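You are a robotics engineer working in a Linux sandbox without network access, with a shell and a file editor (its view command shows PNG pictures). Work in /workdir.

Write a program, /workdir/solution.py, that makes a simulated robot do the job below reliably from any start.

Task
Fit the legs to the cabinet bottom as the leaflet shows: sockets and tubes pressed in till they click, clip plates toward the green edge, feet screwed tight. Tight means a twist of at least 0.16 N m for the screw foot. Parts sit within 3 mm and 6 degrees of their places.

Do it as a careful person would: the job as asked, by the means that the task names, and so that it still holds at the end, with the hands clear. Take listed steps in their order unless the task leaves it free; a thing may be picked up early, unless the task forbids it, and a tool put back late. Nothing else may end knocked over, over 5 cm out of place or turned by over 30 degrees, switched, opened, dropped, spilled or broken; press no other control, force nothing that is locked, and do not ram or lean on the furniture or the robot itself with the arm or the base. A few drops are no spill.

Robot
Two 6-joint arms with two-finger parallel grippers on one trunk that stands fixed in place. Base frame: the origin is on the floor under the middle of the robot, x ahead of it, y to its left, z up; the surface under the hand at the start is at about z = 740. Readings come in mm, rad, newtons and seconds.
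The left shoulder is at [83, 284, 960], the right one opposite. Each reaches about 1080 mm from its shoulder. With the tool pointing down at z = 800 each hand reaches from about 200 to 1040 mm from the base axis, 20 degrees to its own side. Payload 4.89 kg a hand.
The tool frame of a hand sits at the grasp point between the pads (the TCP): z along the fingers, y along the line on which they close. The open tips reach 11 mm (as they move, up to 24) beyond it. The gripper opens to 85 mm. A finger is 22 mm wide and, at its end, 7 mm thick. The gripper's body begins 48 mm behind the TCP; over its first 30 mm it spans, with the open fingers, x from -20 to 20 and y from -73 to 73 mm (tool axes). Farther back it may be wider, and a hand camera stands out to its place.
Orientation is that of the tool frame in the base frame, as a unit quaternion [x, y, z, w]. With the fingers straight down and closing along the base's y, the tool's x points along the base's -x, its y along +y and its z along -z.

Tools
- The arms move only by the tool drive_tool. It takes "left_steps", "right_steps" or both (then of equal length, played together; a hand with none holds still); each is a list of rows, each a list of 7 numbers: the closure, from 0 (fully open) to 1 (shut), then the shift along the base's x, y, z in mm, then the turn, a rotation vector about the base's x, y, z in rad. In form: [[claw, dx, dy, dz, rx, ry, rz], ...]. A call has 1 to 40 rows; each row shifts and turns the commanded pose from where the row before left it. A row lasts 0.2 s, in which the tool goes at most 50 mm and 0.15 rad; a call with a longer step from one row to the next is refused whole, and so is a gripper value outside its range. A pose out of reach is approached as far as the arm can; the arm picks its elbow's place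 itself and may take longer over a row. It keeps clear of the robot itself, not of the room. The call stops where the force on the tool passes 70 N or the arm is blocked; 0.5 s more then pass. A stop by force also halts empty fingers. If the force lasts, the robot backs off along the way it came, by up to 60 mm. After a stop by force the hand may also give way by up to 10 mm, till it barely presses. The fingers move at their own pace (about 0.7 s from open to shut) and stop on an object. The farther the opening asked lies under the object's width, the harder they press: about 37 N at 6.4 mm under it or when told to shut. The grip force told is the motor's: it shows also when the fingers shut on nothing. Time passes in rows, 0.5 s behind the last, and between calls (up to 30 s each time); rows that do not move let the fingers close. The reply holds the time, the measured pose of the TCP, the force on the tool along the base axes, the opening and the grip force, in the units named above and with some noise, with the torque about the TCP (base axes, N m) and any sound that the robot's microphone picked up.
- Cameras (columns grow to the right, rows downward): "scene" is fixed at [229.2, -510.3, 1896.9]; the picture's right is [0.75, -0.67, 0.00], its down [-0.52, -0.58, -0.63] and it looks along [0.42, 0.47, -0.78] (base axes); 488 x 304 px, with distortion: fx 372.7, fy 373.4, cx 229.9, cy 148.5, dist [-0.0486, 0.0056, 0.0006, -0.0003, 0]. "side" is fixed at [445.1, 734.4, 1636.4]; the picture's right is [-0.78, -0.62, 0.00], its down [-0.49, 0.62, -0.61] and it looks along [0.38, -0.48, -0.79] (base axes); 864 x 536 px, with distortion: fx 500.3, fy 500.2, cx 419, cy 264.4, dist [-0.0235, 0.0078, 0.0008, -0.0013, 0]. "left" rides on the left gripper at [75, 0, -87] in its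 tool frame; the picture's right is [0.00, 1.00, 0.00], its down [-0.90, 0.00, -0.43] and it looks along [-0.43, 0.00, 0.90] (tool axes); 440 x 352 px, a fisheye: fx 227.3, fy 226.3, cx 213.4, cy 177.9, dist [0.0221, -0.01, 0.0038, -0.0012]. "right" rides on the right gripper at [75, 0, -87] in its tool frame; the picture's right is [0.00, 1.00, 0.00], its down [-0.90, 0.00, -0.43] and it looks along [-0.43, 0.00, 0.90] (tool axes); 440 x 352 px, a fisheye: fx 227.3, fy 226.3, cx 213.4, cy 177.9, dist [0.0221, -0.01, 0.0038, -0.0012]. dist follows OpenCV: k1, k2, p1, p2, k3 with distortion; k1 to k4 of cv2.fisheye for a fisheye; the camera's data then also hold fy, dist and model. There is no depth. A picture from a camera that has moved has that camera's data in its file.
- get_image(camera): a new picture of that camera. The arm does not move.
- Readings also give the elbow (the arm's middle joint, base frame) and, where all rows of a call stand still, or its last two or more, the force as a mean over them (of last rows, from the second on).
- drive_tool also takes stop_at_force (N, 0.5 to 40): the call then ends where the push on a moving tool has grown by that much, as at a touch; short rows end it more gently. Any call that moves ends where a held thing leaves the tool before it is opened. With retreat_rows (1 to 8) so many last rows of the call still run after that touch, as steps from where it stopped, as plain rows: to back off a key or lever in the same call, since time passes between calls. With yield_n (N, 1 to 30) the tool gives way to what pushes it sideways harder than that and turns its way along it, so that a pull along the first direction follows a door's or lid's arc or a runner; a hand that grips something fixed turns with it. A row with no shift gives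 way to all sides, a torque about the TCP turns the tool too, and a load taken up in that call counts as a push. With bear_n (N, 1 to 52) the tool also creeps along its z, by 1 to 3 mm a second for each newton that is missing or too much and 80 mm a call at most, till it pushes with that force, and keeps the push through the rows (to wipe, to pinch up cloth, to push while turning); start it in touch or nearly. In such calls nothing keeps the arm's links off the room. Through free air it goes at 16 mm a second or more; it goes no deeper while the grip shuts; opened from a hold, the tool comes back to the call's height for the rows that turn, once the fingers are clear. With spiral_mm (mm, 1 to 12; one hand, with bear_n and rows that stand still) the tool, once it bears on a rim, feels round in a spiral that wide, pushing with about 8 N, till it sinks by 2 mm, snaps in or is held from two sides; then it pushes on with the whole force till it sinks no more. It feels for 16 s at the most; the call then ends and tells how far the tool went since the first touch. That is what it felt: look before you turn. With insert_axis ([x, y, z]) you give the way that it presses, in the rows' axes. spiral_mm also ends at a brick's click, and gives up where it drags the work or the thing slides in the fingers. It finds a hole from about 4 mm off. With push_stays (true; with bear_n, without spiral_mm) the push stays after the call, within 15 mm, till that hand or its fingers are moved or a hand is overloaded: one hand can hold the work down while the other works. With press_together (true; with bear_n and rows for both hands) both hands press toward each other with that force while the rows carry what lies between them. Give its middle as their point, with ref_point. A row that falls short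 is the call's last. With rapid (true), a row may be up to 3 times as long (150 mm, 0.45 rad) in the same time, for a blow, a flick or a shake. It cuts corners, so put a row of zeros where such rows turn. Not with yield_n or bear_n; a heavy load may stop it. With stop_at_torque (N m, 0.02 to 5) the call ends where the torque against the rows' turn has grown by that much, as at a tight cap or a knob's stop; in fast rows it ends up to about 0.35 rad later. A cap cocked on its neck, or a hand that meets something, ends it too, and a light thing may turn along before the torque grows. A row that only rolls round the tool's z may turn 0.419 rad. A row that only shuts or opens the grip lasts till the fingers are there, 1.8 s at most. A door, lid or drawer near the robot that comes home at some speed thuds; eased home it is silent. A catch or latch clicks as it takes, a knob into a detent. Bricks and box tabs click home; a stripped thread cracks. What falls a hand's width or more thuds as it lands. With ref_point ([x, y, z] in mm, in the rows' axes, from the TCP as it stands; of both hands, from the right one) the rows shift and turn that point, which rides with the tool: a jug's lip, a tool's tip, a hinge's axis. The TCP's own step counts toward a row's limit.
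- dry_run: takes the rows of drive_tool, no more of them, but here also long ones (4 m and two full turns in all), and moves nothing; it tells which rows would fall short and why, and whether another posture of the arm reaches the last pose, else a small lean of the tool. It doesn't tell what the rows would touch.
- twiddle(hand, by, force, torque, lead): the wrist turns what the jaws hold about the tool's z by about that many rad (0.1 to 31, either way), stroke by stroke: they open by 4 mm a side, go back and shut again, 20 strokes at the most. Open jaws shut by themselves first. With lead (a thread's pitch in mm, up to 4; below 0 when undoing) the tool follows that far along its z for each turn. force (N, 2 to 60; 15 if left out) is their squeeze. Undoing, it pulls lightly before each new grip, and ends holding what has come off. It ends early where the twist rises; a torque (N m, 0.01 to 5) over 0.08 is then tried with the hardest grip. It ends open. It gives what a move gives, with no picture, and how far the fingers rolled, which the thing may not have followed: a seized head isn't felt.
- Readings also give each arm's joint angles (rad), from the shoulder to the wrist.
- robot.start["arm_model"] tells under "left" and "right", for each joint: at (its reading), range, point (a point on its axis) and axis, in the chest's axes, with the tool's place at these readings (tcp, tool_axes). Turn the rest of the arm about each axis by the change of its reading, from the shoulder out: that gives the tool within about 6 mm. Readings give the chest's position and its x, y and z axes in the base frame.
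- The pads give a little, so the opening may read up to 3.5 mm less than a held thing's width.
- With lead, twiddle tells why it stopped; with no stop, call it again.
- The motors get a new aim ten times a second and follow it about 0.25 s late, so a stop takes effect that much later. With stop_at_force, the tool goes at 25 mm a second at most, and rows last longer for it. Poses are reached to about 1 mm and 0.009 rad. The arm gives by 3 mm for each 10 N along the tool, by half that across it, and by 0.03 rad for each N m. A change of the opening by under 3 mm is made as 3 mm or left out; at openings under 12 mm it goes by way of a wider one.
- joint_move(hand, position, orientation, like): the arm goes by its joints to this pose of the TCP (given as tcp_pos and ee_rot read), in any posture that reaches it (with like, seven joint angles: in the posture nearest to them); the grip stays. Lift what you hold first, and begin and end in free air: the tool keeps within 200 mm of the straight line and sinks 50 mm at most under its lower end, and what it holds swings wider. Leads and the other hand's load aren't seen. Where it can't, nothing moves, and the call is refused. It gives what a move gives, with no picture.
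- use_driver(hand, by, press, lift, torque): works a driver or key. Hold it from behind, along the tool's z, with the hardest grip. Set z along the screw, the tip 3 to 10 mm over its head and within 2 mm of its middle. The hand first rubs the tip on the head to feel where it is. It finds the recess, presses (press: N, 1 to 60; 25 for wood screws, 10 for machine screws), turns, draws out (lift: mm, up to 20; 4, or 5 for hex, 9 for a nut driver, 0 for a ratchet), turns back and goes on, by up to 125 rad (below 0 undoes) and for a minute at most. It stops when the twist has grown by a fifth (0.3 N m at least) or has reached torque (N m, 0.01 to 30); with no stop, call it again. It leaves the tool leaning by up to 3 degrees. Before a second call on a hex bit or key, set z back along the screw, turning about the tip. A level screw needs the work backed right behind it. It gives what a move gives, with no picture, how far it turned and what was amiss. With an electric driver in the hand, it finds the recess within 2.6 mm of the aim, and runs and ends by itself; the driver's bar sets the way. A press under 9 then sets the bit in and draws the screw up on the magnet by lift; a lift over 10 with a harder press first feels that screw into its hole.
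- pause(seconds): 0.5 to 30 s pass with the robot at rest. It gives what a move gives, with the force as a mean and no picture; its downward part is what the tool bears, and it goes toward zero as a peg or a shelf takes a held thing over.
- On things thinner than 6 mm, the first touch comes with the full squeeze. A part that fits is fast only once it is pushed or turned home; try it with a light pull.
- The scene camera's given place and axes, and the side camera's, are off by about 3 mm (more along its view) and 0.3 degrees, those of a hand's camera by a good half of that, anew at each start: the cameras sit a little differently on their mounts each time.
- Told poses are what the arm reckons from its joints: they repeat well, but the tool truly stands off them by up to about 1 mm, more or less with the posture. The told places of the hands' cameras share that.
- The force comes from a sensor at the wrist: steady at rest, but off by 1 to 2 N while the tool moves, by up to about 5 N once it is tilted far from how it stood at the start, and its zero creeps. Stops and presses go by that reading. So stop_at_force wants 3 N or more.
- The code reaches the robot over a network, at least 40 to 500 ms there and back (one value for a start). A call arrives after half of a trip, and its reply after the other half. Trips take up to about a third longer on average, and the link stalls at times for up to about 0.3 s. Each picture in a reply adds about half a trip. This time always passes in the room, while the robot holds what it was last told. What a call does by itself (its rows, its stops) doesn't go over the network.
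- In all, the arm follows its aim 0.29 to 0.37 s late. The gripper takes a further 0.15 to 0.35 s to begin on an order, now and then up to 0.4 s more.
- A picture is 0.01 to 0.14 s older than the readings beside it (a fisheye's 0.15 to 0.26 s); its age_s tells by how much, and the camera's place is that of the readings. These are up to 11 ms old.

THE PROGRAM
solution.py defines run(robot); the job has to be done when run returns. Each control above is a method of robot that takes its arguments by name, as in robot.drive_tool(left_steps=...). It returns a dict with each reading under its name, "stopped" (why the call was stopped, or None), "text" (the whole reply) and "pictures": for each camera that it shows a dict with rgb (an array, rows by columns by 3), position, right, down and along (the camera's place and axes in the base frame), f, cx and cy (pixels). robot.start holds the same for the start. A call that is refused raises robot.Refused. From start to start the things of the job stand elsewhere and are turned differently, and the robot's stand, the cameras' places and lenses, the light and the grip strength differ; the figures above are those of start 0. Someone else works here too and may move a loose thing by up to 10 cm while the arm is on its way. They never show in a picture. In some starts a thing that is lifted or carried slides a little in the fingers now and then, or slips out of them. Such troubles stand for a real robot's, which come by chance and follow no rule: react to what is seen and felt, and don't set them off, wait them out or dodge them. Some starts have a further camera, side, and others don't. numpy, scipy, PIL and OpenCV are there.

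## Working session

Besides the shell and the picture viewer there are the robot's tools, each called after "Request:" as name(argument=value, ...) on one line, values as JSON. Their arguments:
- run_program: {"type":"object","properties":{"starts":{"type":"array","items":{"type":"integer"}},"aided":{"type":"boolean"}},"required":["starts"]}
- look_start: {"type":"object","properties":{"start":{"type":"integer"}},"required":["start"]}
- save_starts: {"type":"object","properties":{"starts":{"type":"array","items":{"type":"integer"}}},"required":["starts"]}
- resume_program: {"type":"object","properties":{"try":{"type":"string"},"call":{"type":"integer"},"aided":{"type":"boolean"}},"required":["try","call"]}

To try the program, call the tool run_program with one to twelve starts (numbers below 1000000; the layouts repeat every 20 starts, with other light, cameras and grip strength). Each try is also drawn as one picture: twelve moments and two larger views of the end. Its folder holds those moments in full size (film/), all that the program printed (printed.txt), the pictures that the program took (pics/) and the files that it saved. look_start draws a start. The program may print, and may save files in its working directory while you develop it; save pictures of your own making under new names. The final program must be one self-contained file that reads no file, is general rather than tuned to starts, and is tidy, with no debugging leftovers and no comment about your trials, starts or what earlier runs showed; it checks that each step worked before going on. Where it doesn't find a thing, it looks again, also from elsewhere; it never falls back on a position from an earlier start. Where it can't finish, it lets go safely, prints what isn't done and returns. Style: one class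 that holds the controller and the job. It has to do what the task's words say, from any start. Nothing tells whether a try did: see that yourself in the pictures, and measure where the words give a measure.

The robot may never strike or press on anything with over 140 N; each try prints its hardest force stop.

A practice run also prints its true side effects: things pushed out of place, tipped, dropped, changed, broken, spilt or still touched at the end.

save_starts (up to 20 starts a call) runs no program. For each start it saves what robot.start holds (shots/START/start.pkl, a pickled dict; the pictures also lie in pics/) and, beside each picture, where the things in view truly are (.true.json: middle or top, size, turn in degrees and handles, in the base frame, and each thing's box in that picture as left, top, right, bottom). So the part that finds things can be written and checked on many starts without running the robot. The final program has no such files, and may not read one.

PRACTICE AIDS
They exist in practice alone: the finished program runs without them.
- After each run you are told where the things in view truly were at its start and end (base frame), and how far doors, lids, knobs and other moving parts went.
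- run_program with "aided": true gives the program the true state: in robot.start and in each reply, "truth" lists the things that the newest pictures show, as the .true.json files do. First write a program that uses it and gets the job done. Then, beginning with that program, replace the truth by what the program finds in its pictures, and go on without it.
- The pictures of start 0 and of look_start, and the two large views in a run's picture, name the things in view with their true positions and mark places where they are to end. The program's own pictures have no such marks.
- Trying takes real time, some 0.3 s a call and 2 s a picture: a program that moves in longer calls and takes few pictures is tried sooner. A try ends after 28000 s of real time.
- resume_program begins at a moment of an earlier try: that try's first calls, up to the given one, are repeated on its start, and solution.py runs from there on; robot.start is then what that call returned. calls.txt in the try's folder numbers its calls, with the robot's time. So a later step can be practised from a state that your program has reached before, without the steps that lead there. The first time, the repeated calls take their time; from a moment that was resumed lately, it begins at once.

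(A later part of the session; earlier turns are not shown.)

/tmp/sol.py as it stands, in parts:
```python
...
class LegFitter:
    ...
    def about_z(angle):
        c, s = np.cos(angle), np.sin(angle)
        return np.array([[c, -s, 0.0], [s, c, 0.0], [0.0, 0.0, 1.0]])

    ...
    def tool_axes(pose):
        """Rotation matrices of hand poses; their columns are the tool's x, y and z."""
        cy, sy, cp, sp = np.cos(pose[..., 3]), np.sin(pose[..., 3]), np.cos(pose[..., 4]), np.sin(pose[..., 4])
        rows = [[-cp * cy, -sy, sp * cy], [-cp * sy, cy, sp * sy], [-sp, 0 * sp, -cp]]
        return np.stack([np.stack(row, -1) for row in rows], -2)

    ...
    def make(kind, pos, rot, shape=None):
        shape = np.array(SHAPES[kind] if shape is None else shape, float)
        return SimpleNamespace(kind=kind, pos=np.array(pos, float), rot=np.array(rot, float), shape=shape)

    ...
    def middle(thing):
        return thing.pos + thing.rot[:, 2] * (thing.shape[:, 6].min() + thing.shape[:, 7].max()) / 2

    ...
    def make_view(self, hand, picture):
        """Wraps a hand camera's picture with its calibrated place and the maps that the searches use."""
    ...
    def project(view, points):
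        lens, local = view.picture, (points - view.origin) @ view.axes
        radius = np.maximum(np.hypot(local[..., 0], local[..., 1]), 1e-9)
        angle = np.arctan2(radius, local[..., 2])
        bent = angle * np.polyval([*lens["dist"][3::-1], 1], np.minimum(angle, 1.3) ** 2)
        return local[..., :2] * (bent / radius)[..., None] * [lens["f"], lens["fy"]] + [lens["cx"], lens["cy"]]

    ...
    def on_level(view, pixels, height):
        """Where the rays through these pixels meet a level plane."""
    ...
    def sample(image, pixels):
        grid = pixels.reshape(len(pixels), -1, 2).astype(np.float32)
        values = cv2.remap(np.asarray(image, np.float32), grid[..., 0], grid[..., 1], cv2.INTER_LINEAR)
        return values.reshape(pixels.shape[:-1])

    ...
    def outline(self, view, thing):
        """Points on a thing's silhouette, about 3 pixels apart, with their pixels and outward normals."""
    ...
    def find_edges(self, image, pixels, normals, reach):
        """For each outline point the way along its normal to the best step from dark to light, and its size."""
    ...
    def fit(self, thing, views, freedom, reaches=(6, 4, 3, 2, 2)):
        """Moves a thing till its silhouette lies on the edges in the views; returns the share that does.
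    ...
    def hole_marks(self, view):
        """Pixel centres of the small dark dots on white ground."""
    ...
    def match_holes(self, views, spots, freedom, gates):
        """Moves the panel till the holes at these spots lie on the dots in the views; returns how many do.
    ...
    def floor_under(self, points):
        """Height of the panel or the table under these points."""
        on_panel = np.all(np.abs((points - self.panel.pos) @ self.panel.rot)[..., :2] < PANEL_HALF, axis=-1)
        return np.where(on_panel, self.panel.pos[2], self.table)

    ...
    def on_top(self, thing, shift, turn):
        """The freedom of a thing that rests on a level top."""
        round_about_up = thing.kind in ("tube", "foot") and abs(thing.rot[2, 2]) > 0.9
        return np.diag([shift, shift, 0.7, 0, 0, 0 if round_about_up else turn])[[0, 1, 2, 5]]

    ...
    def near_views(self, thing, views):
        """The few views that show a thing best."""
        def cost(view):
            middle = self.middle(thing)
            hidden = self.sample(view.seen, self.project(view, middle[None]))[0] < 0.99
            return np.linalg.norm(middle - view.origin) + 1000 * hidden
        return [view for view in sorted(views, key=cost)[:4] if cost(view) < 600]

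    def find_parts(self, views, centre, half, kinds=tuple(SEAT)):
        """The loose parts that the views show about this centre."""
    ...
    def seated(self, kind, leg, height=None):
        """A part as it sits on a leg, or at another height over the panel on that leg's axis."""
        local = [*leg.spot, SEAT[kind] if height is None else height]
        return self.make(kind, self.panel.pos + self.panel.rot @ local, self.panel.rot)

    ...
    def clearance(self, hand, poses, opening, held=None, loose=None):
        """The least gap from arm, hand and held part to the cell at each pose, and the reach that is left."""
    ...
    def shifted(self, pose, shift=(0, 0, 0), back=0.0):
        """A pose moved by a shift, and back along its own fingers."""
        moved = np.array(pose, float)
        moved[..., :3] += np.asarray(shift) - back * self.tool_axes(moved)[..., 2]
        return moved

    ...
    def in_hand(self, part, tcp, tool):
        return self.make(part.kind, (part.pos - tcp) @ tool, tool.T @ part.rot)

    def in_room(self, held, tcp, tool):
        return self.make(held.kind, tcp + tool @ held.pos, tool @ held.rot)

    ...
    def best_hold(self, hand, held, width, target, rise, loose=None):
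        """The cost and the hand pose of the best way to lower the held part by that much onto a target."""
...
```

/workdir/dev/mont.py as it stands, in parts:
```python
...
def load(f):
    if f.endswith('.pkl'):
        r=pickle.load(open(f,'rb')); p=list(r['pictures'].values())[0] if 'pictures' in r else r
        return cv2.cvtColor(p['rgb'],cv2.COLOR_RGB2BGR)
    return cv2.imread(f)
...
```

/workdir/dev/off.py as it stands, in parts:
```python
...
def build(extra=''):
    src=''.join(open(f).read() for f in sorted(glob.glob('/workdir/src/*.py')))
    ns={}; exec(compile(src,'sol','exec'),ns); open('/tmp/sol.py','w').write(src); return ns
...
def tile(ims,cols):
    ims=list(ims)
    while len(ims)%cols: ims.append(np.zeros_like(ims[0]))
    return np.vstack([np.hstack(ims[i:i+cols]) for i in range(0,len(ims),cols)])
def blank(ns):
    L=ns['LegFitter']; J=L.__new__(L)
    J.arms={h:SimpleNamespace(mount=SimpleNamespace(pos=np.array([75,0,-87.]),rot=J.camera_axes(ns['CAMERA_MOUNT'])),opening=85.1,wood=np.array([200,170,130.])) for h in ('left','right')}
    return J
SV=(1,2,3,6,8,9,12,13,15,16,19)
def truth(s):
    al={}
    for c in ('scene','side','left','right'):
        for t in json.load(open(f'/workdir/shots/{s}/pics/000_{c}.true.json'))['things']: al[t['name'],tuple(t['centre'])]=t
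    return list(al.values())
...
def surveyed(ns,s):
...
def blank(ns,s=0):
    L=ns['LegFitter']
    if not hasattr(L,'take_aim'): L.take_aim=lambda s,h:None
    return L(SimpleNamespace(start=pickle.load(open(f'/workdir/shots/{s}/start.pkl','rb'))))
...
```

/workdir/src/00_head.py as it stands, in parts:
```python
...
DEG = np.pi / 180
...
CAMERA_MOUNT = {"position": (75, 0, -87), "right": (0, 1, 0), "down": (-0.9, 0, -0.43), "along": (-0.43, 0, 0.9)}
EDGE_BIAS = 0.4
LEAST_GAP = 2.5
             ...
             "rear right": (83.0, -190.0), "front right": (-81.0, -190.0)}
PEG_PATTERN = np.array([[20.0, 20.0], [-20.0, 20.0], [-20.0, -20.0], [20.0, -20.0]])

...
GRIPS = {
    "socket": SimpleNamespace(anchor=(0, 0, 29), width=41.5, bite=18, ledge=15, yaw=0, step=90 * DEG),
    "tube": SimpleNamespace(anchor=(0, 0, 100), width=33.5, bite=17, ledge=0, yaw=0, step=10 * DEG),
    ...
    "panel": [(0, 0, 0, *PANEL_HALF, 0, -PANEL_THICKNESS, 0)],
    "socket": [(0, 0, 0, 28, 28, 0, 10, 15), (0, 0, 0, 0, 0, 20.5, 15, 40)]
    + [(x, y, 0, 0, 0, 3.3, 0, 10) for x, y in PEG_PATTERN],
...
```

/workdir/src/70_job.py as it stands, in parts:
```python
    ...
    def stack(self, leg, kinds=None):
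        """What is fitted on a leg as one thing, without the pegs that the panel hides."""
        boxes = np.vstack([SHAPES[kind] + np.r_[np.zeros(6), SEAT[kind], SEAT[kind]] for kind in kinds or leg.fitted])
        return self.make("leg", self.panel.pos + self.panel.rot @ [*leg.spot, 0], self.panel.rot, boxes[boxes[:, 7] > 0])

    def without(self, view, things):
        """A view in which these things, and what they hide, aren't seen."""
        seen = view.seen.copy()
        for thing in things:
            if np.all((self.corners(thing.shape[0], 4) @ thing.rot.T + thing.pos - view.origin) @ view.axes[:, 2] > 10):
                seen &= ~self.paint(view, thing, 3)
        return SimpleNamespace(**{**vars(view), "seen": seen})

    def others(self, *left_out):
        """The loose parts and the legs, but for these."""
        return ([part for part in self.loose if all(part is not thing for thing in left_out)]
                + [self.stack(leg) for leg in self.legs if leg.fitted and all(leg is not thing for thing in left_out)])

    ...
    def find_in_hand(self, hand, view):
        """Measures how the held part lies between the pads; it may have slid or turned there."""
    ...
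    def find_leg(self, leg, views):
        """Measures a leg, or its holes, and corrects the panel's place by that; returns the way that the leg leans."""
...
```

```bash
cd /workdir; grep -E '^[0-9]+ [A-Z]' runs/010_start8/calls.log | cut -c1-250 | head -56; echo; grep -E '^(3[0-9]|4[0-4]|22[0-9]) [0-9]' runs/010_start8/calls.log | cut -c1-330
```

```text
30 SURVEY [794.4 175.4 759.4] [ 569. -420. 1269.  775.] [('f', 642, -131, 0.9), ('s', 747, -152, 0.88), ('s', 742, -254, 0.86), ('f', 657, 601, 0.86), ('f', 626, -235, 0.82), ('f', 663, 507, 0.82), ('s', 844, 627, 0.81), ('t', 1025, -118, 0.8), ('s',
36 PICK socket left w 41.5 [25.  0.] share 0.92 moved [-1.  -0.1 -0.3] err [ 0.3 -0.7  0.8] yaw -0.6 tilt 0.0/0
42 HAND socket share 0.81 moved [ 2.4 -0.  -2.2] [ 0.  -1.9  0.3] err [ 1.3 -0.4 -1.3] yaw 0.5 tilt 2.0/0 | prior err [-0.4 -0.4  0.9] yaw 0.2 tilt 0.2/0
45 SET socket rear left rim True click True off [  1.4   0.8 -10.2]
48 CHECK socket share 0.90 [ 0.6  0.5 -2.2] yaw -0.1
53 PICK socket left w 41.5 [4. 0.] share 0.86 moved [-0.3  0.6 -0.3] err [-0.1 -0.2  1.2] yaw -0.5 tilt 0.0/0
59 HAND socket share 0.93 moved [ 2.2 -0.1 -2.5] [-0.  -1.9  0.1] err [ 1.7 -0.7 -1. ] yaw 0.1 tilt 1.9/0 | prior err [ 0.1 -0.6  1.4] yaw -0.0 tilt 0.2/0
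62 SET socket front left rim True click True off [  1.9   0.5 -10.5]
65 CHECK socket share 0.91 [ 0.7  0.7 -1.6] yaw -0.0
71 SETBACK RuntimeError: a socket isn't where it was
95 SURVEY [793.8 175.7 759.4] [ 569. -420. 1269.  775.] [('f', 642, -131, 0.89), ('s', 742, -254, 0.86), ('f', 657, 601, 0.84), ('f', 626, -235, 0.84), ('s', 821, -192, 0.83), ('f', 663, 507, 0.78), ('t', 1024, -118, 0.78), ('t', 1023, 571, 0.72), ('
100 PICK socket right w 41.5 [-5. 10.] share 0.92 moved [ 0.5 -0.3 -0.2] err [ 0.8 -0.2  1.2] yaw -0.1 tilt 0.0/0
106 HAND socket share 0.93 moved [ 2.5  0.1 -0.9] [ 0.  -1.9  0.2] err [ 2.6  0.8 -0.1] yaw 0.3 tilt 2.1/0 | prior err [0.8 0.8 0.8] yaw 0.1 tilt 0.3/0
109 SET socket rear right rim True click True off [ 1.1  0.3 -7.6]
112 CHECK socket share 0.92 [ 0.4  0.2 -0.7] yaw 0.0
117 PICK socket right w 41.5 [-18.  20.] share 0.85 moved [ 0.1 -0.8 -0.2] err [1.2 0.3 1.1] yaw 0.6 tilt 0.0/0
123 HAND socket share 0.80 moved [ 2.9 -0.  -0.7] [ 0.  -1.5 -0.3] err [3.7 0.4 0.5] yaw -0.1 tilt 1.6/0 | prior err [1.3 0.4 1.1] yaw 0.1 tilt 0.2/0
126 SET socket front right rim True click True off [ 0.6  0.1 -7.6]
129 CHECK socket share 0.92 [ 0.2  0.  -1.2] yaw -0.2
135 PICK tube left w 33.5 [0. 0.] share 0.67 moved [-0.1 -0.4 -0.4] err [-0.9 -0.9  0. ] yaw 0.0 tilt 0.0/0
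141 HAND tube share 0.76 moved [2.  0.  0.3] [-0.  -1.7 -0. ] err [-0.9 -0.6 -0.1] yaw 0.0 tilt 1.8/0 | prior err [-1.  -0.6 -0.5] yaw 0.0 tilt 0.2/0
141 LEG rear left share 0.93 moved [-0.6 -2.3 -0.1] at [876.5 363.3 759.4] lean [0. 0.]
146 SET tube rear left rim False click True off [ 0.2  0.4 -2. ]
150 CHECK tube share 0.47 [ 0.6  0.7 -2.9] yaw 1.4
155 PICK tube left w 33.5 [10. 20.] share 0.57 moved [ 0.   0.1 -0.6] err [-1.6 -0.6  0.6] yaw -0.0 tilt 0.0/0
161 HAND tube share 0.91 moved [ 2.8  0.3 -0.3] [ 0.1 -2.1  0.1] err [-1.1 -0.2 -0.3] yaw 0.0 tilt 2.2/1 | prior err [-1.5 -0.4  0. ] yaw 0.0 tilt 0.5/1
161 LEG front left share 0.85 moved [ 0.4  1.  -0. ] at [712.8 363.9 759.4] lean [0. 0.]
166 SET tube front left rim False click True off [-0.8  0.6 -2.5]
170 CHECK tube share 0.43 [ 0.3  0.4 -4.3] yaw 0.6
176 PICK tube right w 33.5 [ 0. 10.] share 0.69 moved [ 0.2  0.5 -0.3] err [0.1 0.3 0.2] yaw 0.0 tilt 0.0/0
182 HAND tube share 0.81 moved [ 1.3 -0.1  1.5] [ 0.2 -1.6 -0. ] err [-0.5  0.1  1.4] yaw -0.0 tilt 1.5/0 | prior err [-0.1  0.3 -0. ] yaw -0.0 tilt 0.1/0
182 LEG rear right share 0.90 moved [-0.9  0.3 -0. ] at [877.  -15.4 759.4] lean [0. 0.]
187 SET tube rear right rim False click True off [-0.2 -0.2 -0.7]
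191 CHECK tube share 0.47 [ 0.2  0.3 -1.4] yaw -0.6
196 PICK tube right w 33.5 [10. 30.] share 0.67 moved [ 0.7 -0.2 -0.6] err [1.2 0.3 0.4] yaw 0.0 tilt 0.0/0
202 HAND tube share 0.92 moved [1.5 0.8 1.1] [ 0.8 -1.9  0.1] err [-0.2  0.2  1.5] yaw -0.0 tilt 2.4/0 | prior err [0.3 0.3 0.5] yaw -0.0 tilt 0.3/0
202 LEG front right share 0.92 moved [ 0.5  1.2 -0. ] at [713.4 -14.7 759.4] lean [0. 0.]
207 SET tube front right rim False click True off [-1.3 -0.1 -1.4]
211 CHECK tube share 0.44 [ 0.3 -0.5 -0.9] yaw -0.2
217 PICK clip left w 44 [-39.  15.] share 0.71 moved [-1.6  0.  -0.1] err [ 0.1 -0.9  1.5] yaw -0.9 tilt 0.0/0
223 HAND clip share 0.62 moved [ 1.4  0.1 -3. ] [ 0.   3.2 -0. ] err [ 2.   0.  -0.4] yaw -0.2 tilt 3.3/0 | prior err [ 0.1 -0.1  2.2] yaw -0.1 tilt 0.2/0
223 LEG front left share 0.74 moved [ 1.2 -1.5 -0.1] at [713.6 363.8 759.3] lean [-1.1 -0.3]
227 SET clip front left rim False click False off [ 0.6  0.  78.8]
228 SETBACK RuntimeError: the clip stuck on its way down
230 HAND clip share 0.55 moved [ 0.9 -0.  -0.8] [0.  0.2 0. ] err [ 2.9 -0.1 -1.6] yaw -0.2 tilt 0.3/3 | prior err [ 2.  -0.  -0.8] yaw -0.2 tilt 0.2/3
230 LEG front left share 0.75 moved [-1.3 -0.6 -0.2] at [712.3 363.3 759.3] lean [-1.3 -0.3]
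234 SET clip front left rim False click False off [-1.   0.3 92. ]
235 SETBACK RuntimeError: the clip stuck on its way down
237 HAND clip share 0.54 moved [1.3 0.1 0.9] [ 0. -2. -0.] err [ 4.3 -0.8 -1.9] yaw -0.8 tilt 2.0/6 | prior err [ 3.4 -0.9 -2.6] yaw -0.8 tilt 0.3/6
237 LEG front left share 0.74 moved [ 0.2 -0.2 -0.2] at [712.5 363.1 759.3] lean [-1.3 -0.1]
241 SET clip front left rim False click False off [-0.2  0.1 89.9]
242 SETBACK RuntimeError: the clip stuck on its way down
244 HAND clip share 0.60 moved [0.3 0.  1.1] [-0.  -2.5  0. ] err [ 3.3 -0.4 -3.1] yaw -0.1 tilt 2.2/8 | prior err [ 3.4 -0.4 -3.9] yaw -0.1 tilt 0.4/8
244 LEG front left share 0.75 moved [-0.2  0.2 -0.1] at [712.3 363.3 759.3] lean [-1.1 -0.1]
248 SET clip front left rim False click False off [-0.3  0.4 89.1]
250 SETBACK RuntimeError: the clip stuck on its way down

31 71.9 r 20  [504.2, -150.2, 1040.6] [0.  0.2 0.3] F [0.0, 0.0, 0.5] T 0.0 w 85.1 0.0 
32 75.7 l 14  [764.6, 491.8, 921.7] [24.8  0.1  0. ] F [-0.1, -1.3, -0.7] T 0.0 w 85.1 0.0 
33 77.5 l 3  [764.5, 491.8, 921.7] [24.8  0.1  0. ] F [0.1, -1.1, -0.8] T 0.0 w 67.2 0.0 
35 79.7 l 5  [765.0, 491.8, 849.9] [24.8  0.1  0. ] F [-0.1, -1.1, 0.4] T 0.02 w 67.2 0.1 
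37 81.7 l 4  [763.7, 491.6, 834.7] [24.3  0.1  0. ] F [-0.4, -1.1, -0.7] T 0.02 w 67.2 0.2 
38 85.7 l 16 {'stop_at_force': 4.0} [763.9, 491.9, 779.8] [24.3  0.1  0. ] F [0.0, -1.1, -0.1] T 0.0 w 67.2 0.1 
39 88.5 l 3  [763.9, 491.8, 780.0] [24.3  0.   0. ] F [-0.2, -1.2, 0.1] T 0.0 w 41.9 44.1 
40 90.2 l 4  [764.0, 491.8, 804.9] [24.3  0.   0. ] F [-0.1, -1.3, -0.9] T -0.01 w 41.9 43.6 
41 93.5 l 12  [877.3, 291.1, 817.1] [ 0.1 -0.1 -0.1] F [-0.9, -0.4, -0.4] T 0.01 w 41.9 43.4 
43 96.4 l 8  [876.8, 365.0, 806.0] [-0.3  1.9  0.1] F [-0.3, -0.9, -0.6] T 0.02 w 41.9 43.5 
44 99.2 l 11 {'stop_at_force': 4.0} [876.4, 364.2, 798.7] [-0.3  1.8  0.1] F [-0.4, -1.2, 0.3] T 0.0 w 41.9 43.7 ["stopped in row 11 (left hand): the force on the tool changed by as much as was asked; the commanded pose now lies on the row's line, as far along as the tool got"]
220 495.3 l 3  [837.7, 560.1, 767.3] [-39.9 -14.9   0.1] F [-0.2, -0.3, 0.1] T 0.05 w 44.2 43.0 
221 496.9 l 4  [837.5, 560.3, 792.4] [-39.9 -14.9   0.1] F [-0.5, -0.3, -0.3] T 0.06 w 44.2 44.0 
222 501.2 l 17  [681.5, 290.3, 932.9] [ -0.1 -14.7  -0.2] F [0.3, -0.5, -1.1] T 0.09 w 44.2 43.5 
224 504.1 l 8  [678.0, 363.3, 921.6] [  0.1 -18.2   0.2] F [-0.5, -0.6, -1.3] T 0.09 w 44.2 44.2 
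225 507.2 l 11 {'stop_at_force': 4.0} [678.2, 363.2, 911.4] [  0.1 -18.2   0.2] F [-0.3, -0.6, 0.1] T 0.09 w 44.2 44.2 
226 508.5 l 25 {'stop_at_force': 4.0} [679.0, 363.9, 908.9] [  0.2 -18.3   0.2] F [1.0, 1.1, -1.3] T 0.13 w 44.2 43.4 ["stopped in row 3 (left hand): the force on the tool changed by as much as was asked; the commanded pose now lies on the row's line, as far along as the tool got"]
227 512.1 l 40 {'stop_at_force': 4.0} [679.5, 363.9, 895.0] [  0.6 -18.3   0. ] F [2.8, 2.5, -1.3] T 0.11 w 44.2 43.5 ["stopped in row 14 (left hand): the force on the tool changed by as much as was asked; the commanded pose now lies on the row's line, as far along as the tool got"]
228 513.8 l 4  [677.0, 363.4, 935.2] [  0.2 -17.9  -0.5] F [-0.1, -0.3, -1.3] T 0.09 w 44.2 43.7 
229 515.6 l 5  [678.7, 288.2, 934.6] [ -0.1 -18.1  -0.2] F [-0.1, -0.2, -0.9] T 0.06 w 44.2 43.9 
```

```bash
cd /workdir; grep -E '^[0-9]+ [A-Z]' runs/010_start0/calls.log | cut -c1-330 | tail -n 12 | head -8;  grep -E '^(6[3-9]|7[0-2]|10.) [0-9]' runs/010_start0/calls.log | cut -c1-200
```

```text
53 PICK socket left w 41.5 [7. 5.] share 0.85 moved [ 0.7 -0.1 -0.1] err [ 0.9 -0.3 -0. ] yaw 0.1 tilt 0.0/0
59 HAND socket share 0.95 moved [ 2.9 -0.2 -1.2] [ 0.  -1.6  0.1] err [ 2.5 -0.2 -1.3] yaw 0.1 tilt 1.5/0 | prior err [ 0.2  0.  -0.1] yaw 0.0 tilt 0.2/0
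62 SET socket front left rim True click True off [ 1.9  0.  -8.5]
65 CHECK socket share 0.91 [ 0.6 -0.  -1. ] yaw -0.2
71 SETBACK RuntimeError: a socket isn't where it was
95 SURVEY [793.2 175.2 758.7] [ 569. -420. 1269.  770.] [('f', 657, -147, 0.91), ('f', 647, -255, 0.89), ('s', 788, -182, 0.89), ('s', 764, -256, 0.88), ('f', 684, 479, 0.83), ('f', 667, 583, 0.83), ('t', 850, -271, 0.8), ('t', 938, -131, 0.79), ('t', 971, 434, 0.72), ('c', 870, -143, 0.67), ('t', 843, 611, 0.67), ('c', 975, 532
100 PICK socket right w 41.5 [-3.  5.] share 0.89 moved [ 0.9 -0.2 -0.2] err [-0.4  0.3  0.3] yaw 0.4 tilt 0.0/0
104 SETBACK RuntimeError: the right hand has no clear way
63 155.3 l 3  [711.9, 364.6, 785.2] [ 0.6 -3.3 -0.1] F [0.0, -0.4, 0.3] T 0.01 w 59.5 0.0 
64 157.3 l 5  [709.5, 365.2, 834.3] [ 0.6 -3.3 -0.1] F [-0.5, 0.3, 0.2] T -0.02 w 59.5 0.0 
66 162.3 l 16  [504.0, 499.0, 1040.1] [-0.1 -0.1 -0.2] F [0.8, 0.3, 0.0] T -0.01 w 59.5 0.1 
67 166.2 r 14  [759.5, -132.4, 920.3] [-8.6 -4.9  0.1] F [-0.3, 0.0, 0.0] T -0.02 w 85.1 0.0 
68 168.2 r 3  [759.5, -132.5, 919.3] [-8.5 -4.9  0.1] F [-0.4, -0.3, 0.1] T -0.01 w 68.5 0.1 
70 170.8 r 5  [760.2, -131.7, 848.4] [-8.6 -4.9  0.1] F [0.2, -0.1, 0.0] T -0.01 w 68.5 0.0 
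72 175.6 r 16  [504.4, -150.7, 1039.4] [ 0.   0.  -0.2] F [0.1, 0.1, -0.7] T -0.01 w 68.5 0.0 
101 248.3 r 4  [783.4, -181.7, 833.8] [-2.6 -4.9 -0. ] F [0.0, -0.3, -0.1] T -0.02 w 68.5 0.2 
102 252.5 r 16 {'stop_at_force': 4.0} [787.1, -182.2, 779.6] [-2.6 -4.9 -0. ] F [-0.1, 0.1, 0.0] T -0.02 w 68.5 0.1 
103 255.5 r 3  [787.1, -182.2, 779.7] [-2.6 -4.9 -0. ] F [-0.1, 0.2, -0.1] T -0.02 w 41.9 36.6 
104 257.3 r 4  [787.5, -182.6, 804.9] [-2.6 -4.9 -0. ] F [-0.6, 0.0, -1.2] T -0.02 w 41.9 36.7 
```

```bash
cd /workdir; cat >> dev/off.py <<'E'
def state(ns,f):
    d=pickle.load(open(f,'rb')); J=blank(ns)
    J.arms,J.panel,J.loose,J.legs,J.table,J.walls,J.stands,J.table_span=[d[k] for k in('arms','panel','loose','legs','table','walls','stands','span')]
    for t in J.loose+[a.held for a in J.arms.values() if a.held is not None]: t.shape=np.array(ns['SHAPES'][t.kind],float)
    J.truth=d['truth']; return J,d['hand'],J.make_view(d['hand'],d['picture'])
def crop(J,v,things,size=110,out=660,gamma=.55,mark=True):
    px=np.vstack([J.outline(v,t)[1] for t in things]); c=(px.min(0)+px.max(0))/2; size=max(size,np.ptp(px,axis=0).max()+20); sc=out/size
    M=np.array([[sc,0,out/2-sc*c[0]],[0,sc,out/2-sc*c[1]]])
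    im=cv2.warpAffine(v.picture['rgb'][...,::-1].copy(),M,(out,out),flags=cv2.INTER_CUBIC); im=(255*(im/255.)**gamma).astype(np.uint8)
    if mark:
        for u in px: cv2.circle(im,tuple((M@np.r_[u,1]).round().astype(int).tolist()),1,(0,0,255),-1)
    return im
E
cat > /tmp/c.py <<'E'
import sys; sys.path.insert(0,'dev')
from off import *
ns=build(); ims=[]
for n in (42,141,223):
    J,h,v=state(ns,f'runs/010_start8/look{n:04d}.pkl'); ims.append(crop(J,v,[J.in_room(J.arms[h].held,v.tcp,v.tool)],out=520))
for n,l in ((141,0),(223,1)):
    J,h,v=state(ns,f'runs/010_start8/look{n:04d}.pkl'); ims.append(crop(J,v,[J.stack(J.legs[l])],size=80,out=520))
J,h,v=state(ns,f'runs/010_start8/look0135.pkl'); ims.append(crop(J,v,[min(J.loose,key=lambda p:np.linalg.norm(p.pos[:2]-v.tcp[:2]))],out=520))
cv2.imwrite('/tmp/m.png',tile(ims,3))
E
python3 /tmp/c.py
```

```text
(no output)
```

View /tmp/m.png

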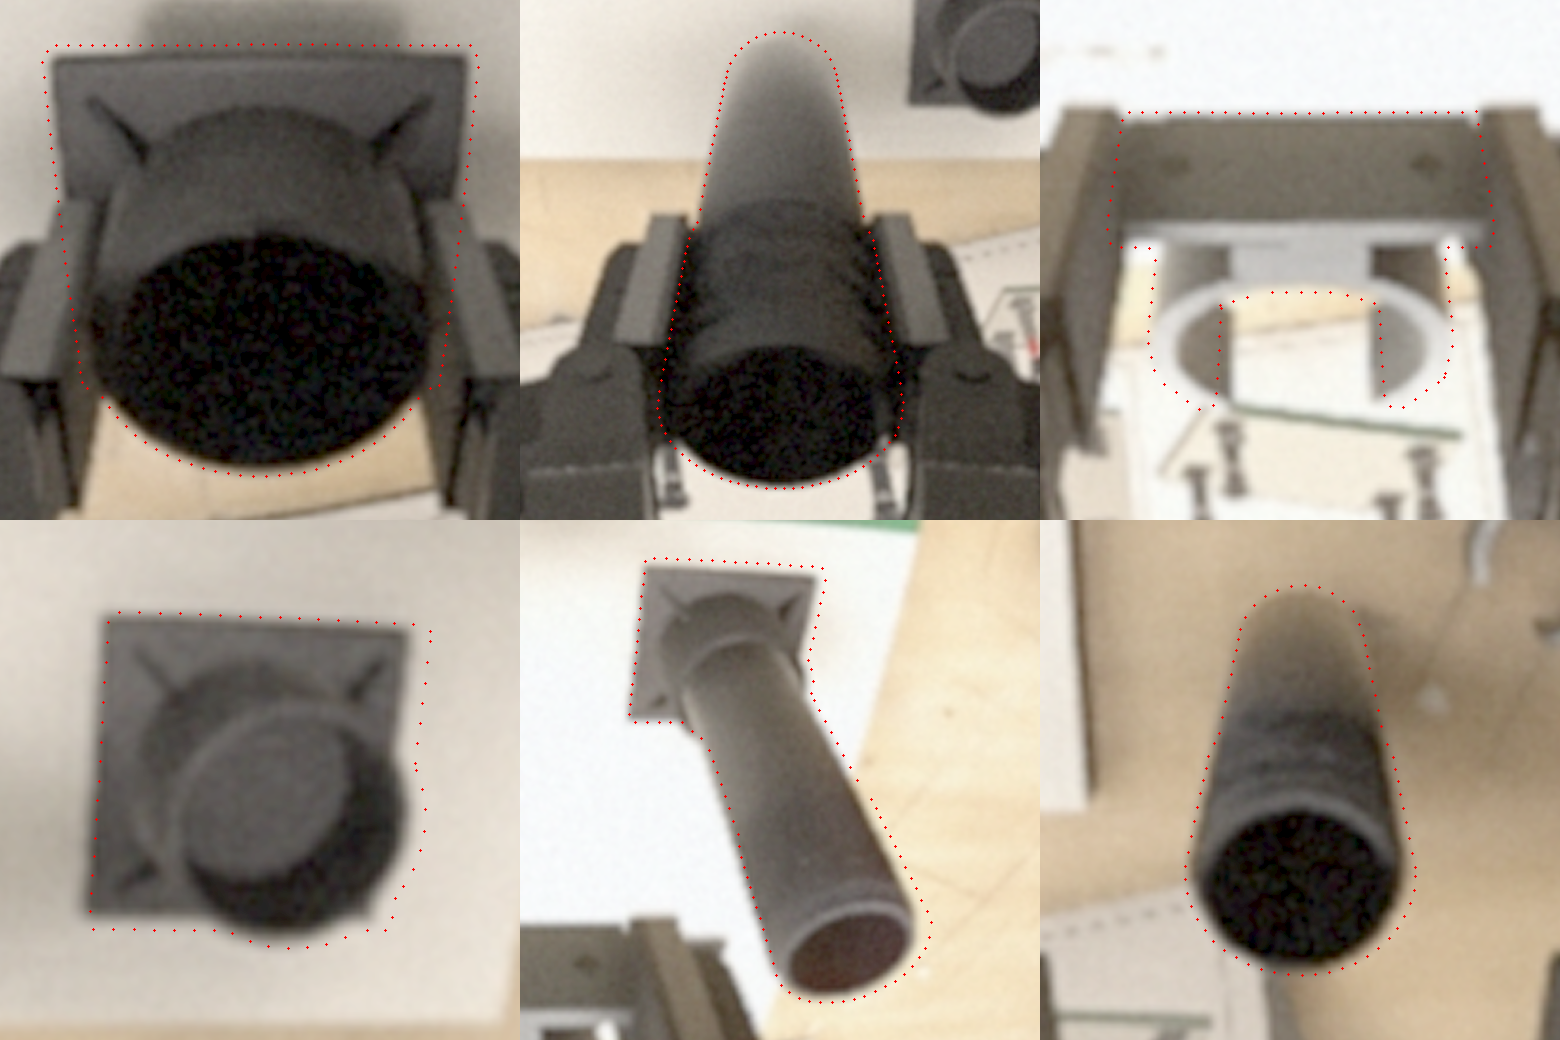

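```bash
cd /workdir; cat > dev/shapes.py <<'E'
import sys; sys.path.insert(0,'/workdir/dev')
from off import *
import re,os
ns=build(); DEG=np.pi/180; PEG=ns['PEG_PATTERN']
M={'socket':(lambda b,t,r,pr:[(0,0,0,b,b,0,10,t),(0,0,0,0,0,r,t,40)]+[(x,y,0,0,0,pr,0,10) for x,y in PEG],[28,15,20.5,3.3]),
 'tube':(lambda a,b,c:[(0,0,0,0,0,a,0,88),(0,0,0,0,0,b,88,c)],[16,17,124]),
 'clip':(lambda px,pt,pw,R,t,sw,h:[(px,0,0,pt,pw,0,0,h),(-22,0,0,5,sw,0,0,h)]+[(R*np.cos(a),R*np.sin(a),a,t,(R+t)*.265,0,0,h) for a in np.arange(60,301,30)*DEG],[-28,2,22,18.5,1.5,9,18]),
 'foot':(lambda a,z,b:[(0,0,0,0,0,a,z,40),(0,0,0,0,0,b,0,z)],[28,26,20])}
def gather():
    O=[]
    for s in SV[:8]:
        J,V=surveyed(ns,s); J.legs=J.legs
        J.loose=J.find_parts(V,J.panel.pos,(400,620))
        for p in J.loose:
            p.pos[2]=J.table
            for v in J.near_views(p,V)[:2]: O.append((J,(s,[i for i,u in enumerate(V) if u is v][0]//5),J.without(v,J.others(p)),J.make(p.kind,p.pos,p.rot)))
    for d in sys.argv[1:]:
        s=d; last=None
        for l in open(d+'/calls.log'):
            m=re.match(r'(\d+) (PICK|HAND) (\w+)',l)
            if not m: continue
            J,h,v=state(ns,f'{d}/look{int(m[1]):04d}.pkl')
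            if m[2]=='PICK':
                p=min([p for p in J.loose if p.kind==m[3]],key=lambda p:np.linalg.norm(p.pos-v.tcp-70*v.tool[:,2])); p.pos[2]=J.floor_under(p.pos)
                O.append((J,(s,h),J.without(v,J.others(p)),J.make(p.kind,p.pos,p.rot)))
            elif last=='PICK': O.append((J,(s,h),J.without(v,J.others()),J.in_room(J.arms[h].held,v.tcp,v.tool)))
            last=m[2]
    return O
O=gather(); cams=sorted({o[1] for o in O},key=str); kinds=list(M); off=np.cumsum([0]+[len(M[k][1]) for k in kinds]); n=off[-1]
for power in (1,2.2):
  x=np.r_[np.concatenate([M[k][1] for k in kinds]),np.zeros(len(cams))].astype(float); x0=x.copy()
  for it in range(3):
    H=np.diag(np.r_[np.full(n,1.),np.full(len(cams),.01)]); g=H@(x0-x); R={k:[] for k in kinds}
    for J,c,v,p in O:
        k=kinds.index(p.kind); q=x[off[k]:off[k+1]]; p.shape=np.array(M[p.kind][0](*q),float)
        if it==0 and power==1: J.fit(p,[v],J.on_top(p,3,.1)[[0,1,3]])
        pts,px,nr=J.outline(v,p); ok=J.sample(v.seen,px)>.99; pts,px,nr=pts[ok],px[ok],nr[ok]
        if len(px)<15: continue
        img=v.light+v.warm if p.kind=='clip' else v.light
        if power!=1:
            rgb=cv2.GaussianBlur((v.picture['rgb']/J.arms['left'].wood.mean()).astype(np.float32)**power,(0,0),.7); img=rgb[...,0]
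        miss,size=J.find_edges(img,px,nr,3); ci=n+cams.index(c); miss=miss-x[ci]
        A=np.zeros((len(px),len(x))); A[:,ci]=1
        for j in range(len(q)):
            q2=q.copy(); q2[j]+=.3; _,p2,n2=J.outline(v,J.make(p.kind,p.pos,p.rot,M[p.kind][0](*q2)))
            i=np.linalg.norm(px[:,None]-p2[None],axis=2).argmin(1); A[:,off[k]+j]=np.clip(((p2[i]-px)*n2[i]).sum(1)/.3,-4,4)
        mv=[np.array([1.,0,0])+0*pts,np.array([0,1.,0])+0*pts,np.cross([0,0,.02],pts-J.middle(p))]
        B=np.stack([((J.project(v,pts+.01*m)-px)*nr).sum(1)/.01 for m in mv],1)
        w=np.clip((size-.05)/.1,0,1); e=np.zeros(3)
        for _ in range(3):
            ww=w/(1+((miss-B@e)/1.)**2)**2; Bi=np.linalg.inv(B.T*ww@B+.1*np.eye(3)); e=Bi@(B.T*ww@miss)
        A2=A-B@(Bi@(B.T*ww@A)); r=miss-B@e
        H+=A2.T*ww@A2; g+=A2.T*ww@r; R[p.kind].append(np.sqrt((ww*r*r).sum()/max(ww.sum(),1e-3))); p.pos[:2]+=e[:2]
    x+=np.linalg.solve(H,g)
  print('power',power,{k:(x[off[i]:off[i+1]].round(2).tolist(),len(R[k]),round(float(np.mean(R[k])),3)) for i,k in enumerate(kinds)}); print(' bias',x[n:].round(2))
print({t['name']:t['size'] for t in truth(0)})
E
time python3 dev/shapes.py runs/010_start0 runs/010_start8
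```

```text
power 1 {'socket': ([27.91, 12.95, 19.91, 2.92], 77, 0.207), 'tube': ([16.22, 16.38, 122.58], 72, 0.337), 'clip': ([-28.21, 2.7, 21.88, 18.63, 2.21, 9.57, 16.41], 34, 0.402), 'foot': ([27.74, 27.85, 19.91], 64, 0.196)}
 bias [-0.03 -0.12 -0.26  0.08 -0.16 -0.17 -0.14 -0.18 -0.23 -0.02 -0.13 -0.12
 -0.28 -0.13 -0.21 -0.01 -0.28 -0.17 -0.3  -0.19]
power 2.2 {'socket': ([28.12, 13.15, 20.41, 3.15], 77, 0.196), 'tube': ([16.63, 16.76, 121.94], 72, 0.301), 'clip': ([-28.5, 1.27, 21.98, 18.8, 0.97, 8.92, 17.4], 34, 0.482), 'foot': ([27.96, 27.56, 20.44], 64, 0.201)}
 bias [-0.08  0.02 -0.1   0.09 -0.08  0.01 -0.12 -0.01 -0.07  0.02 -0.15 -0.08
 -0.13 -0.11 -0.14  0.01 -0.14 -0.07 -0.05 -0.01]
{'kickboard clip': [44.0, 47.0, 18.0], 'peg socket': [56.0, 56.0, 40.0], 'leg tube': [34.0, 34.0, 124.0], 'screw foot': [56.0, 56.0, 40.0], 'cabinet bottom panel': [500.0, 266.0, 18.0]}
real	0m23.233s
user	0m23.247s
sys	0m0.541s
```

```bash
cd /workdir; python3 - <<'E'
p='src/00_head.py'; s=open(p).read()
a=s.index('    "socket": [(0, 0, 0, 28'); b=s.index('}\n\n\nclass')
s=s[:a]+'''    "socket": [(0, 0, 0, 27.9, 27.9, 0, 10, 13), (0, 0, 0, 0, 0, 19.9, 13, 40)]
    + [(x, y, 0, 0, 0, 3, 0, 10) for x, y in PEG_PATTERN],
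    "tube": [(0, 0, 0, 0, 0, 16.3, 0, 122.6)],
    "clip": [(-28.2, 0, 0, 2.2, 21.9, 0, 0, 17.5), (-22, 0, 0, 5, 9.3, 0, 0, 17.5)]
    + [(18.7 * np.cos(a), 18.7 * np.sin(a), a, 1.7, 5.4, 0, 0, 17.5) for a in np.arange(60, 301, 30) * DEG],
    "foot": [(0, 0, 0, 0, 0, 27.8, 28, 40), (0, 0, 0, 0, 0, 19.9, 0, 28)],
'''+s[b:]
s=s.replace('EDGE_BIAS = 0.4','EDGE_BIAS = 0.2').replace('ledge=15','ledge=13')
open(p,'w').write(s)
E
cat > dev/replay.py <<'E'
import sys,re; sys.path.insert(0,'/workdir/dev')
from off import *
ns=build(); src=open('/workdir/dev/debug_tail.py').read(); exec(src,ns)
class Out:
    def write(s,x): sys.stdout.write(x)
    def flush(s): pass
def dstate(f,n):
    J,h,v=state(ns,f); J.__class__=ns['Debug']; J.robot=SimpleNamespace(n=n,log=Out(),truth=J.truth); return J,h,v
if __name__=='__main__':
  for d in sys.argv[1:]:
    last=None; L=open(d+'/calls.log').read().split('\n')
    for i,l in enumerate(L):
        m=re.match(r'(\d+) (PICK|HAND) (\w+)',l)
        if not m: continue
        n=int(m[1])
        if m[2]=='HAND' and last=='PICK':
            J,h,v=dstate(f'{d}/look{n:04d}.pkl',n)
            try:
                p=J.find_in_hand(h,v); leg=min(J.legs,key=lambda g:np.linalg.norm((J.seated('tube',g).pos-p.pos)[:2])); p0=J.panel.pos.copy()
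                J.find_leg(leg,[J.without(v,[p])])
                if not leg.fitted: print('   holes',(J.panel.pos-p0).round(1),J.seated('tube',leg,0).pos.round(1))
            except RuntimeError as e: print(e)
        last=m[2]
E
python3 dev/replay.py runs/010_start0 runs/010_start8
cat > /tmp/r.py <<'E'
import sys; sys.path.insert(0,'dev')
from off import *
ns=build(); J,h,v=state(ns,'runs/010_start0/look0100.pkl'); a=J.arms[h]
p=min(J.loose,key=lambda p:np.linalg.norm(p.pos[:2]-v.tcp[:2])); J.loose=[q for q in J.loose if q is not p]
a.pose=np.array([787,-182,780,-.045,.087]); a.held=J.in_hand(p,a.pose[:3],J.tool_axes(a.pose)); a.pose[2]+=25; a.opening=42
leg=J.legs[2]; c,g=J.best_hold(h,a.held,42,J.seated('socket',leg),28); g=J.shifted(g,[0,75,28]); print(c,g,J.clearance(h,[a.pose,g],42,a.held),J.stands[0].pos,J.stands[0].shape)
E
python3 /tmp/r.py
```

```text
42 HAND socket share 0.93 moved [ 1.3 -0.2  0.4] [-0.  -0.1  0.3] err [ 1.3 -0.7  0.3] yaw 0.3 tilt 0.5/0 | prior err [ 0.  -0.6 -0.1] yaw 0.1 tilt 0.5/0
   holes [ 0.9 -0.2 -0. ] [877.8 364.3 758.7]
59 HAND socket share 0.97 moved [ 1.6 -0.2 -0.1] [-0.   0.1  0.2] err [ 1.9 -0.2 -0.2] yaw 0.2 tilt 0.3/0 | prior err [ 0.2  0.  -0.1] yaw 0.0 tilt 0.2/0
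   holes [-0.4 -0.4 -0. ] [713.4 364.2 758.7]
42 HAND socket share 0.79 moved [ 1.2 -0.  -1.1] [-0.  -0.2  0.3] err [ 0.7 -0.5 -0.2] yaw 0.5 tilt 0.4/0 | prior err [-0.4 -0.4  0.9] yaw 0.2 tilt 0.2/0
   holes [-0.5 -1.3 -0. ] [876.9 364.  759.4]
59 HAND socket share 0.94 moved [ 1.  -0.1 -1.5] [-0.   0.2  0.2] err [ 1.2 -0.7 -0. ] yaw 0.1 tilt 0.3/0 | prior err [ 0.1 -0.6  1.4] yaw -0.0 tilt 0.2/0
   holes [-0.3 -0.2 -0. ] [712.6 363.9 759.4]
106 HAND socket share 0.93 moved [1.1 0.  0.1] [ 0.  -0.1  0. ] err [1.8 0.8 0.9] yaw 0.2 tilt 0.4/0 | prior err [0.8 0.8 0.8] yaw 0.1 tilt 0.3/0
   holes [ 0.9 -0.6  0. ] [878.1 -14.7 759.4]
123 HAND socket share 0.89 moved [ 1.2 -0.1  0.3] [ 0.  -0.2 -0.4] err [2.5 0.4 1.4] yaw -0.3 tilt 0.3/0 | prior err [1.3 0.4 1.1] yaw 0.1 tilt 0.2/0
   holes [-0.1  0.2  0. ] [714.1 -14.9 759.4]
141 HAND tube share 0.78 moved [2.  0.  1.4] [-0.  -0.9 -0. ] err [-0.1 -0.6  0.2] yaw -0.0 tilt 1.0/0 | prior err [-1.  -0.6 -1.2] yaw 0.0 tilt 0.2/0
141 LEG rear left share 0.91 moved [-0.3 -2.  -0.1] at [876.8 363.6 759.4] lean [0. 0.]
161 HAND tube share 0.92 moved [1.9 0.3 1.2] [ 0.2 -1.   0.1] err [-0.7 -0.3  0.6] yaw 0.0 tilt 1.1/1 | prior err [-1.5 -0.4 -0.7] yaw 0.0 tilt 0.5/1
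161 LEG front left share 0.88 moved [ 0.7  1.4 -0.1] at [713.2 364.2 759.4] lean [0. 0.]
182 HAND tube share 0.87 moved [ 0.6 -0.2  3.1] [-0.  -0.7 -0. ] err [-0.3  0.1  2.3] yaw -0.0 tilt 0.7/0 | prior err [-0.1  0.3 -0.7] yaw -0.0 tilt 0.1/0
182 LEG rear right share 0.93 moved [-0.6 -0.  -0. ] at [877.2 -15.7 759.4] lean [0. 0.]
202 HAND tube share 0.93 moved [0.2 0.3 2.9] [ 0.4 -0.9  0.1] err [-0.5  0.1  2.7] yaw -0.0 tilt 1.3/0 | prior err [ 0.3  0.3 -0.2] yaw -0.0 tilt 0.3/0
202 LEG front right share 0.94 moved [ 0.8  0.9 -0. ] at [713.7 -14.9 759.4] lean [0. 0.]
223 HAND clip share 0.57 moved [ 2.2 -0.  -3.3] [ 0.   3.3 -0. ] err [ 2.8 -0.1 -1. ] yaw -0.2 tilt 3.4/0 | prior err [ 0.1 -0.1  1.9] yaw -0.1 tilt 0.2/0
223 LEG front left share 0.88 moved [ 1.9 -1.  -0.1] at [714.4 364.3 759.4] lean [-0.9 -0.2]
0.11518969208942995 [ 8.75313983e+02  6.05071476e+01  8.16217240e+02 -8.07129842e-04
  8.70000000e-02] (array([22.91105276, 27.        ]), array([178.66000452,  -6.78924899])) [1018.7951418   114.67954838  740.74147118] [[100.           4.80519453   0.         106.         213.13704248
    0.         -20.         310.        ]]
```

```bash
cd /workdir; cat > /tmp/h.py <<'E'
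import sys; sys.path.insert(0,'dev')
from off import *
from scipy.optimize import least_squares
ns=build(); S=np.array(list(ns['LEG_SPOTS'].values())); PEG=ns['PEG_PATTERN']
for d,N in (('runs/010_start0',(42,59)),('runs/010_start8',(42,59,106,123))):
  for n in N:
    o=[]
    for mode in (0,1):
        J,h,v=state(ns,f'{d}/look{n:04d}.pkl'); p=J.find_in_hand(h,v); v=J.without(v,[p])
        leg=min(J.legs,key=lambda g:np.linalg.norm((J.seated('tube',g).pos-p.pos)[:2]))
        m=J.match_holes([v],[leg.spot] if mode==0 else [g.spot for g in J.legs if not g.fitted],(3,3,3,.003),(9,4,2.5)); o+=[m,J.seated('tube',leg,0).pos.round(1)]
    print(d[-6:],n,h,*o)
# bundle: camera rotation from holes
for s in SV:
    J,V=surveyed(ns,s); o=[]
    for h,W in (('left',V[:5]),('right',V[5:])):
        H=np.array([[*(a+b),0] for a in S for b in PEG]); obs=[]
        for v in W:
            dots=J.hole_marks(v); P=H@J.panel.rot.T+J.panel.pos
            for dd,q in zip(dots,J.on_level(v,dots,P[0,2])):
                i=np.linalg.norm(P-q,axis=1).argmin()
                if np.linalg.norm(P[i]-q)<4: obs.append((v,dd,i))
        def res(x,pri=True):
            P=H@(J.about_z(x[3])@J.panel.rot).T+J.panel.pos+x[:3]; r=[]
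            for v,dd,i in obs:
                R=Rotation.from_rotvec(v.tool@x[4:7]).as_matrix(); piv=v.tcp+v.tool@[0,0,5]
                u=SimpleNamespace(picture=v.picture,axes=R@v.axes,origin=piv+R@(v.origin-piv)+v.tool@x[7:10]); r.append(J.project(u,P[i])-dd)
            return np.r_[np.concatenate(r)/.25,x[4:7]/.004,x[7:10]/.3]
        f=least_squares(res,np.zeros(10)); f0=least_squares(lambda x:res(np.r_[x,np.zeros(6)]),np.zeros(4))
        o.append('%s n%d z0 %.1f rms %.2f | xyz %s rot %s m %s rms %.2f'%(h[0],len(obs),J.panel.pos[2]+f0.x[2],.25*np.sqrt(np.mean(f0.fun**2)),(J.panel.pos+f.x[:3]-[794,175,758]).round(1),np.degrees(f.x[4:7]).round(2),f.x[7:].round(1),.25*np.sqrt(np.mean(f.fun**2))))
    print(s,o[0]); print('  ',o[1])
E
python3 /tmp/h.py
```

```text
start0 42 left 3 [878.  364.6 758.2] 3 [878.  364.6 758.1]
start0 59 left 4 [713.5 364.3 758.4] 6 [713.6 364.4 758.3]
start8 42 left 3 [877.2 364.3 758.8] 3 [877.2 364.3 758.8]
start8 59 left 3 [713.  364.4 758.4] 4 [712.9 364.3 758.6]
start8 106 right 4 [877.9 -14.5 759.7] 4 [877.9 -14.5 759.7]
start8 123 right 4 [713.7 -14.6 759.9] 4 [713.7 -14.6 759.9]
1 l n39 z0 757.0 rms 0.22 | xyz [ 1.   0.4 -1. ] rot [-0.06 -0.   -0.09] m [ 0.3  0.1 -0.1] rms 0.12
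   r n34 z0 758.8 rms 0.35 | xyz [-1.8  0.6  1.2] rot [ 0.2  -0.09 -0.23] m [0.1 0.2 0. ] rms 0.11
2 l n40 z0 759.0 rms 0.44 | xyz [ 0.6 -1.  -0.1] rot [-0.03  0.26  0.01] m [ 0.2  0.2 -0. ] rms 0.12
   r n40 z0 759.6 rms 0.20 | xyz [-1.2  0.2  1.3] rot [ 0.08  0.02 -0.15] m [0.1 0.4 0. ] rms 0.16
3 l n31 z0 758.7 rms 0.25 | xyz [-0.2 -1.2  0.1] rot [0.01 0.13 0.07] m [ 0.2  0.1 -0.1] rms 0.11
   r n42 z0 759.8 rms 0.20 | xyz [-0.4  0.3  1.1] rot [ 0.07  0.07 -0.09] m [0.1 0.4 0.1] rms 0.14
6 l n40 z0 757.4 rms 0.31 | xyz [-0.6 -0.6 -0.7] rot [-0.15  0.02 -0.  ] m [ 0.2  0.1 -0.1] rms 0.12
   r n45 z0 759.3 rms 0.49 | xyz [-0.4  1.   2. ] rot [-0.16 -0.16 -0.16] m [0.  0.4 0. ] rms 0.14
8 l n34 z0 758.0 rms 0.46 | xyz [ 0.2  0.2 -0.4] rot [-0.18  0.14 -0.08] m [ 0.1  0.2 -0.1] rms 0.12
   r n33 z0 760.2 rms 0.25 | xyz [-0.   1.   1.6] rot [-0.06  0.07 -0.01] m [-0.   0.3  0.1] rms 0.14
9 l n30 z0 758.2 rms 0.42 | xyz [0.1 0.9 0.1] rot [-0.21  0.05  0.11] m [ 0.1  0.1 -0. ] rms 0.10
   r n36 z0 760.1 rms 0.27 | xyz [-0.   0.1  1.6] rot [0.19 0.07 0.13] m [0.  0.4 0.1] rms 0.11
12 l n40 z0 756.9 rms 0.18 | xyz [-0.8 -0.7 -0.7] rot [ 0.1  -0.11 -0.04] m [0.1 0.3 0. ] rms 0.11
   r n35 z0 759.7 rms 0.18 | xyz [-0.1  0.7  1.2] rot [ 0.05  0.05 -0.09] m [0.1 0.4 0. ] rms 0.14
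13 l n33 z0 758.6 rms 0.57 | xyz [ 0.3  0.8 -0.2] rot [-0.26  0.18  0.2 ] m [ 0.2  0.1 -0.1] rms 0.14
   r n40 z0 760.0 rms 0.18 | xyz [-0.4 -0.9  1.4] rot [ 0.04  0.04 -0.02] m [0.2 0.4 0.1] rms 0.14
15 l n37 z0 756.9 rms 0.26 | xyz [-0.9  1.3 -0.5] rot [ 0.12 -0.17  0.1 ] m [ 0.2  0.5 -0. ] rms 0.14
   r n28 z0 759.8 rms 0.28 | xyz [-1.4  0.   0.9] rot [-0.11  0.05 -0.08] m [ 0.3  0.2 -0. ] rms 0.11
16 l n31 z0 758.4 rms 0.21 | xyz [-0.7 -0.6  0.6] rot [-0.06  0.03 -0.07] m [ 0.1  0.2 -0.1] rms 0.11
   r n25 z0 759.6 rms 0.28 | xyz [0.5 0.1 1.1] rot [-0.12  0.01 -0.12] m [0.1 0.2 0.1] rms 0.11
19 l n44 z0 757.7 rms 0.30 | xyz [0.7 0.3 0.2] rot [-0.1  -0.08  0.05] m [ 0.   0.3 -0.1] rms 0.12
   r n46 z0 759.0 rms 0.24 | xyz [0.6 0.5 0.9] rot [ 0.08 -0.04  0.16] m [-0.2  0.8  0.1] rms 0.15
```

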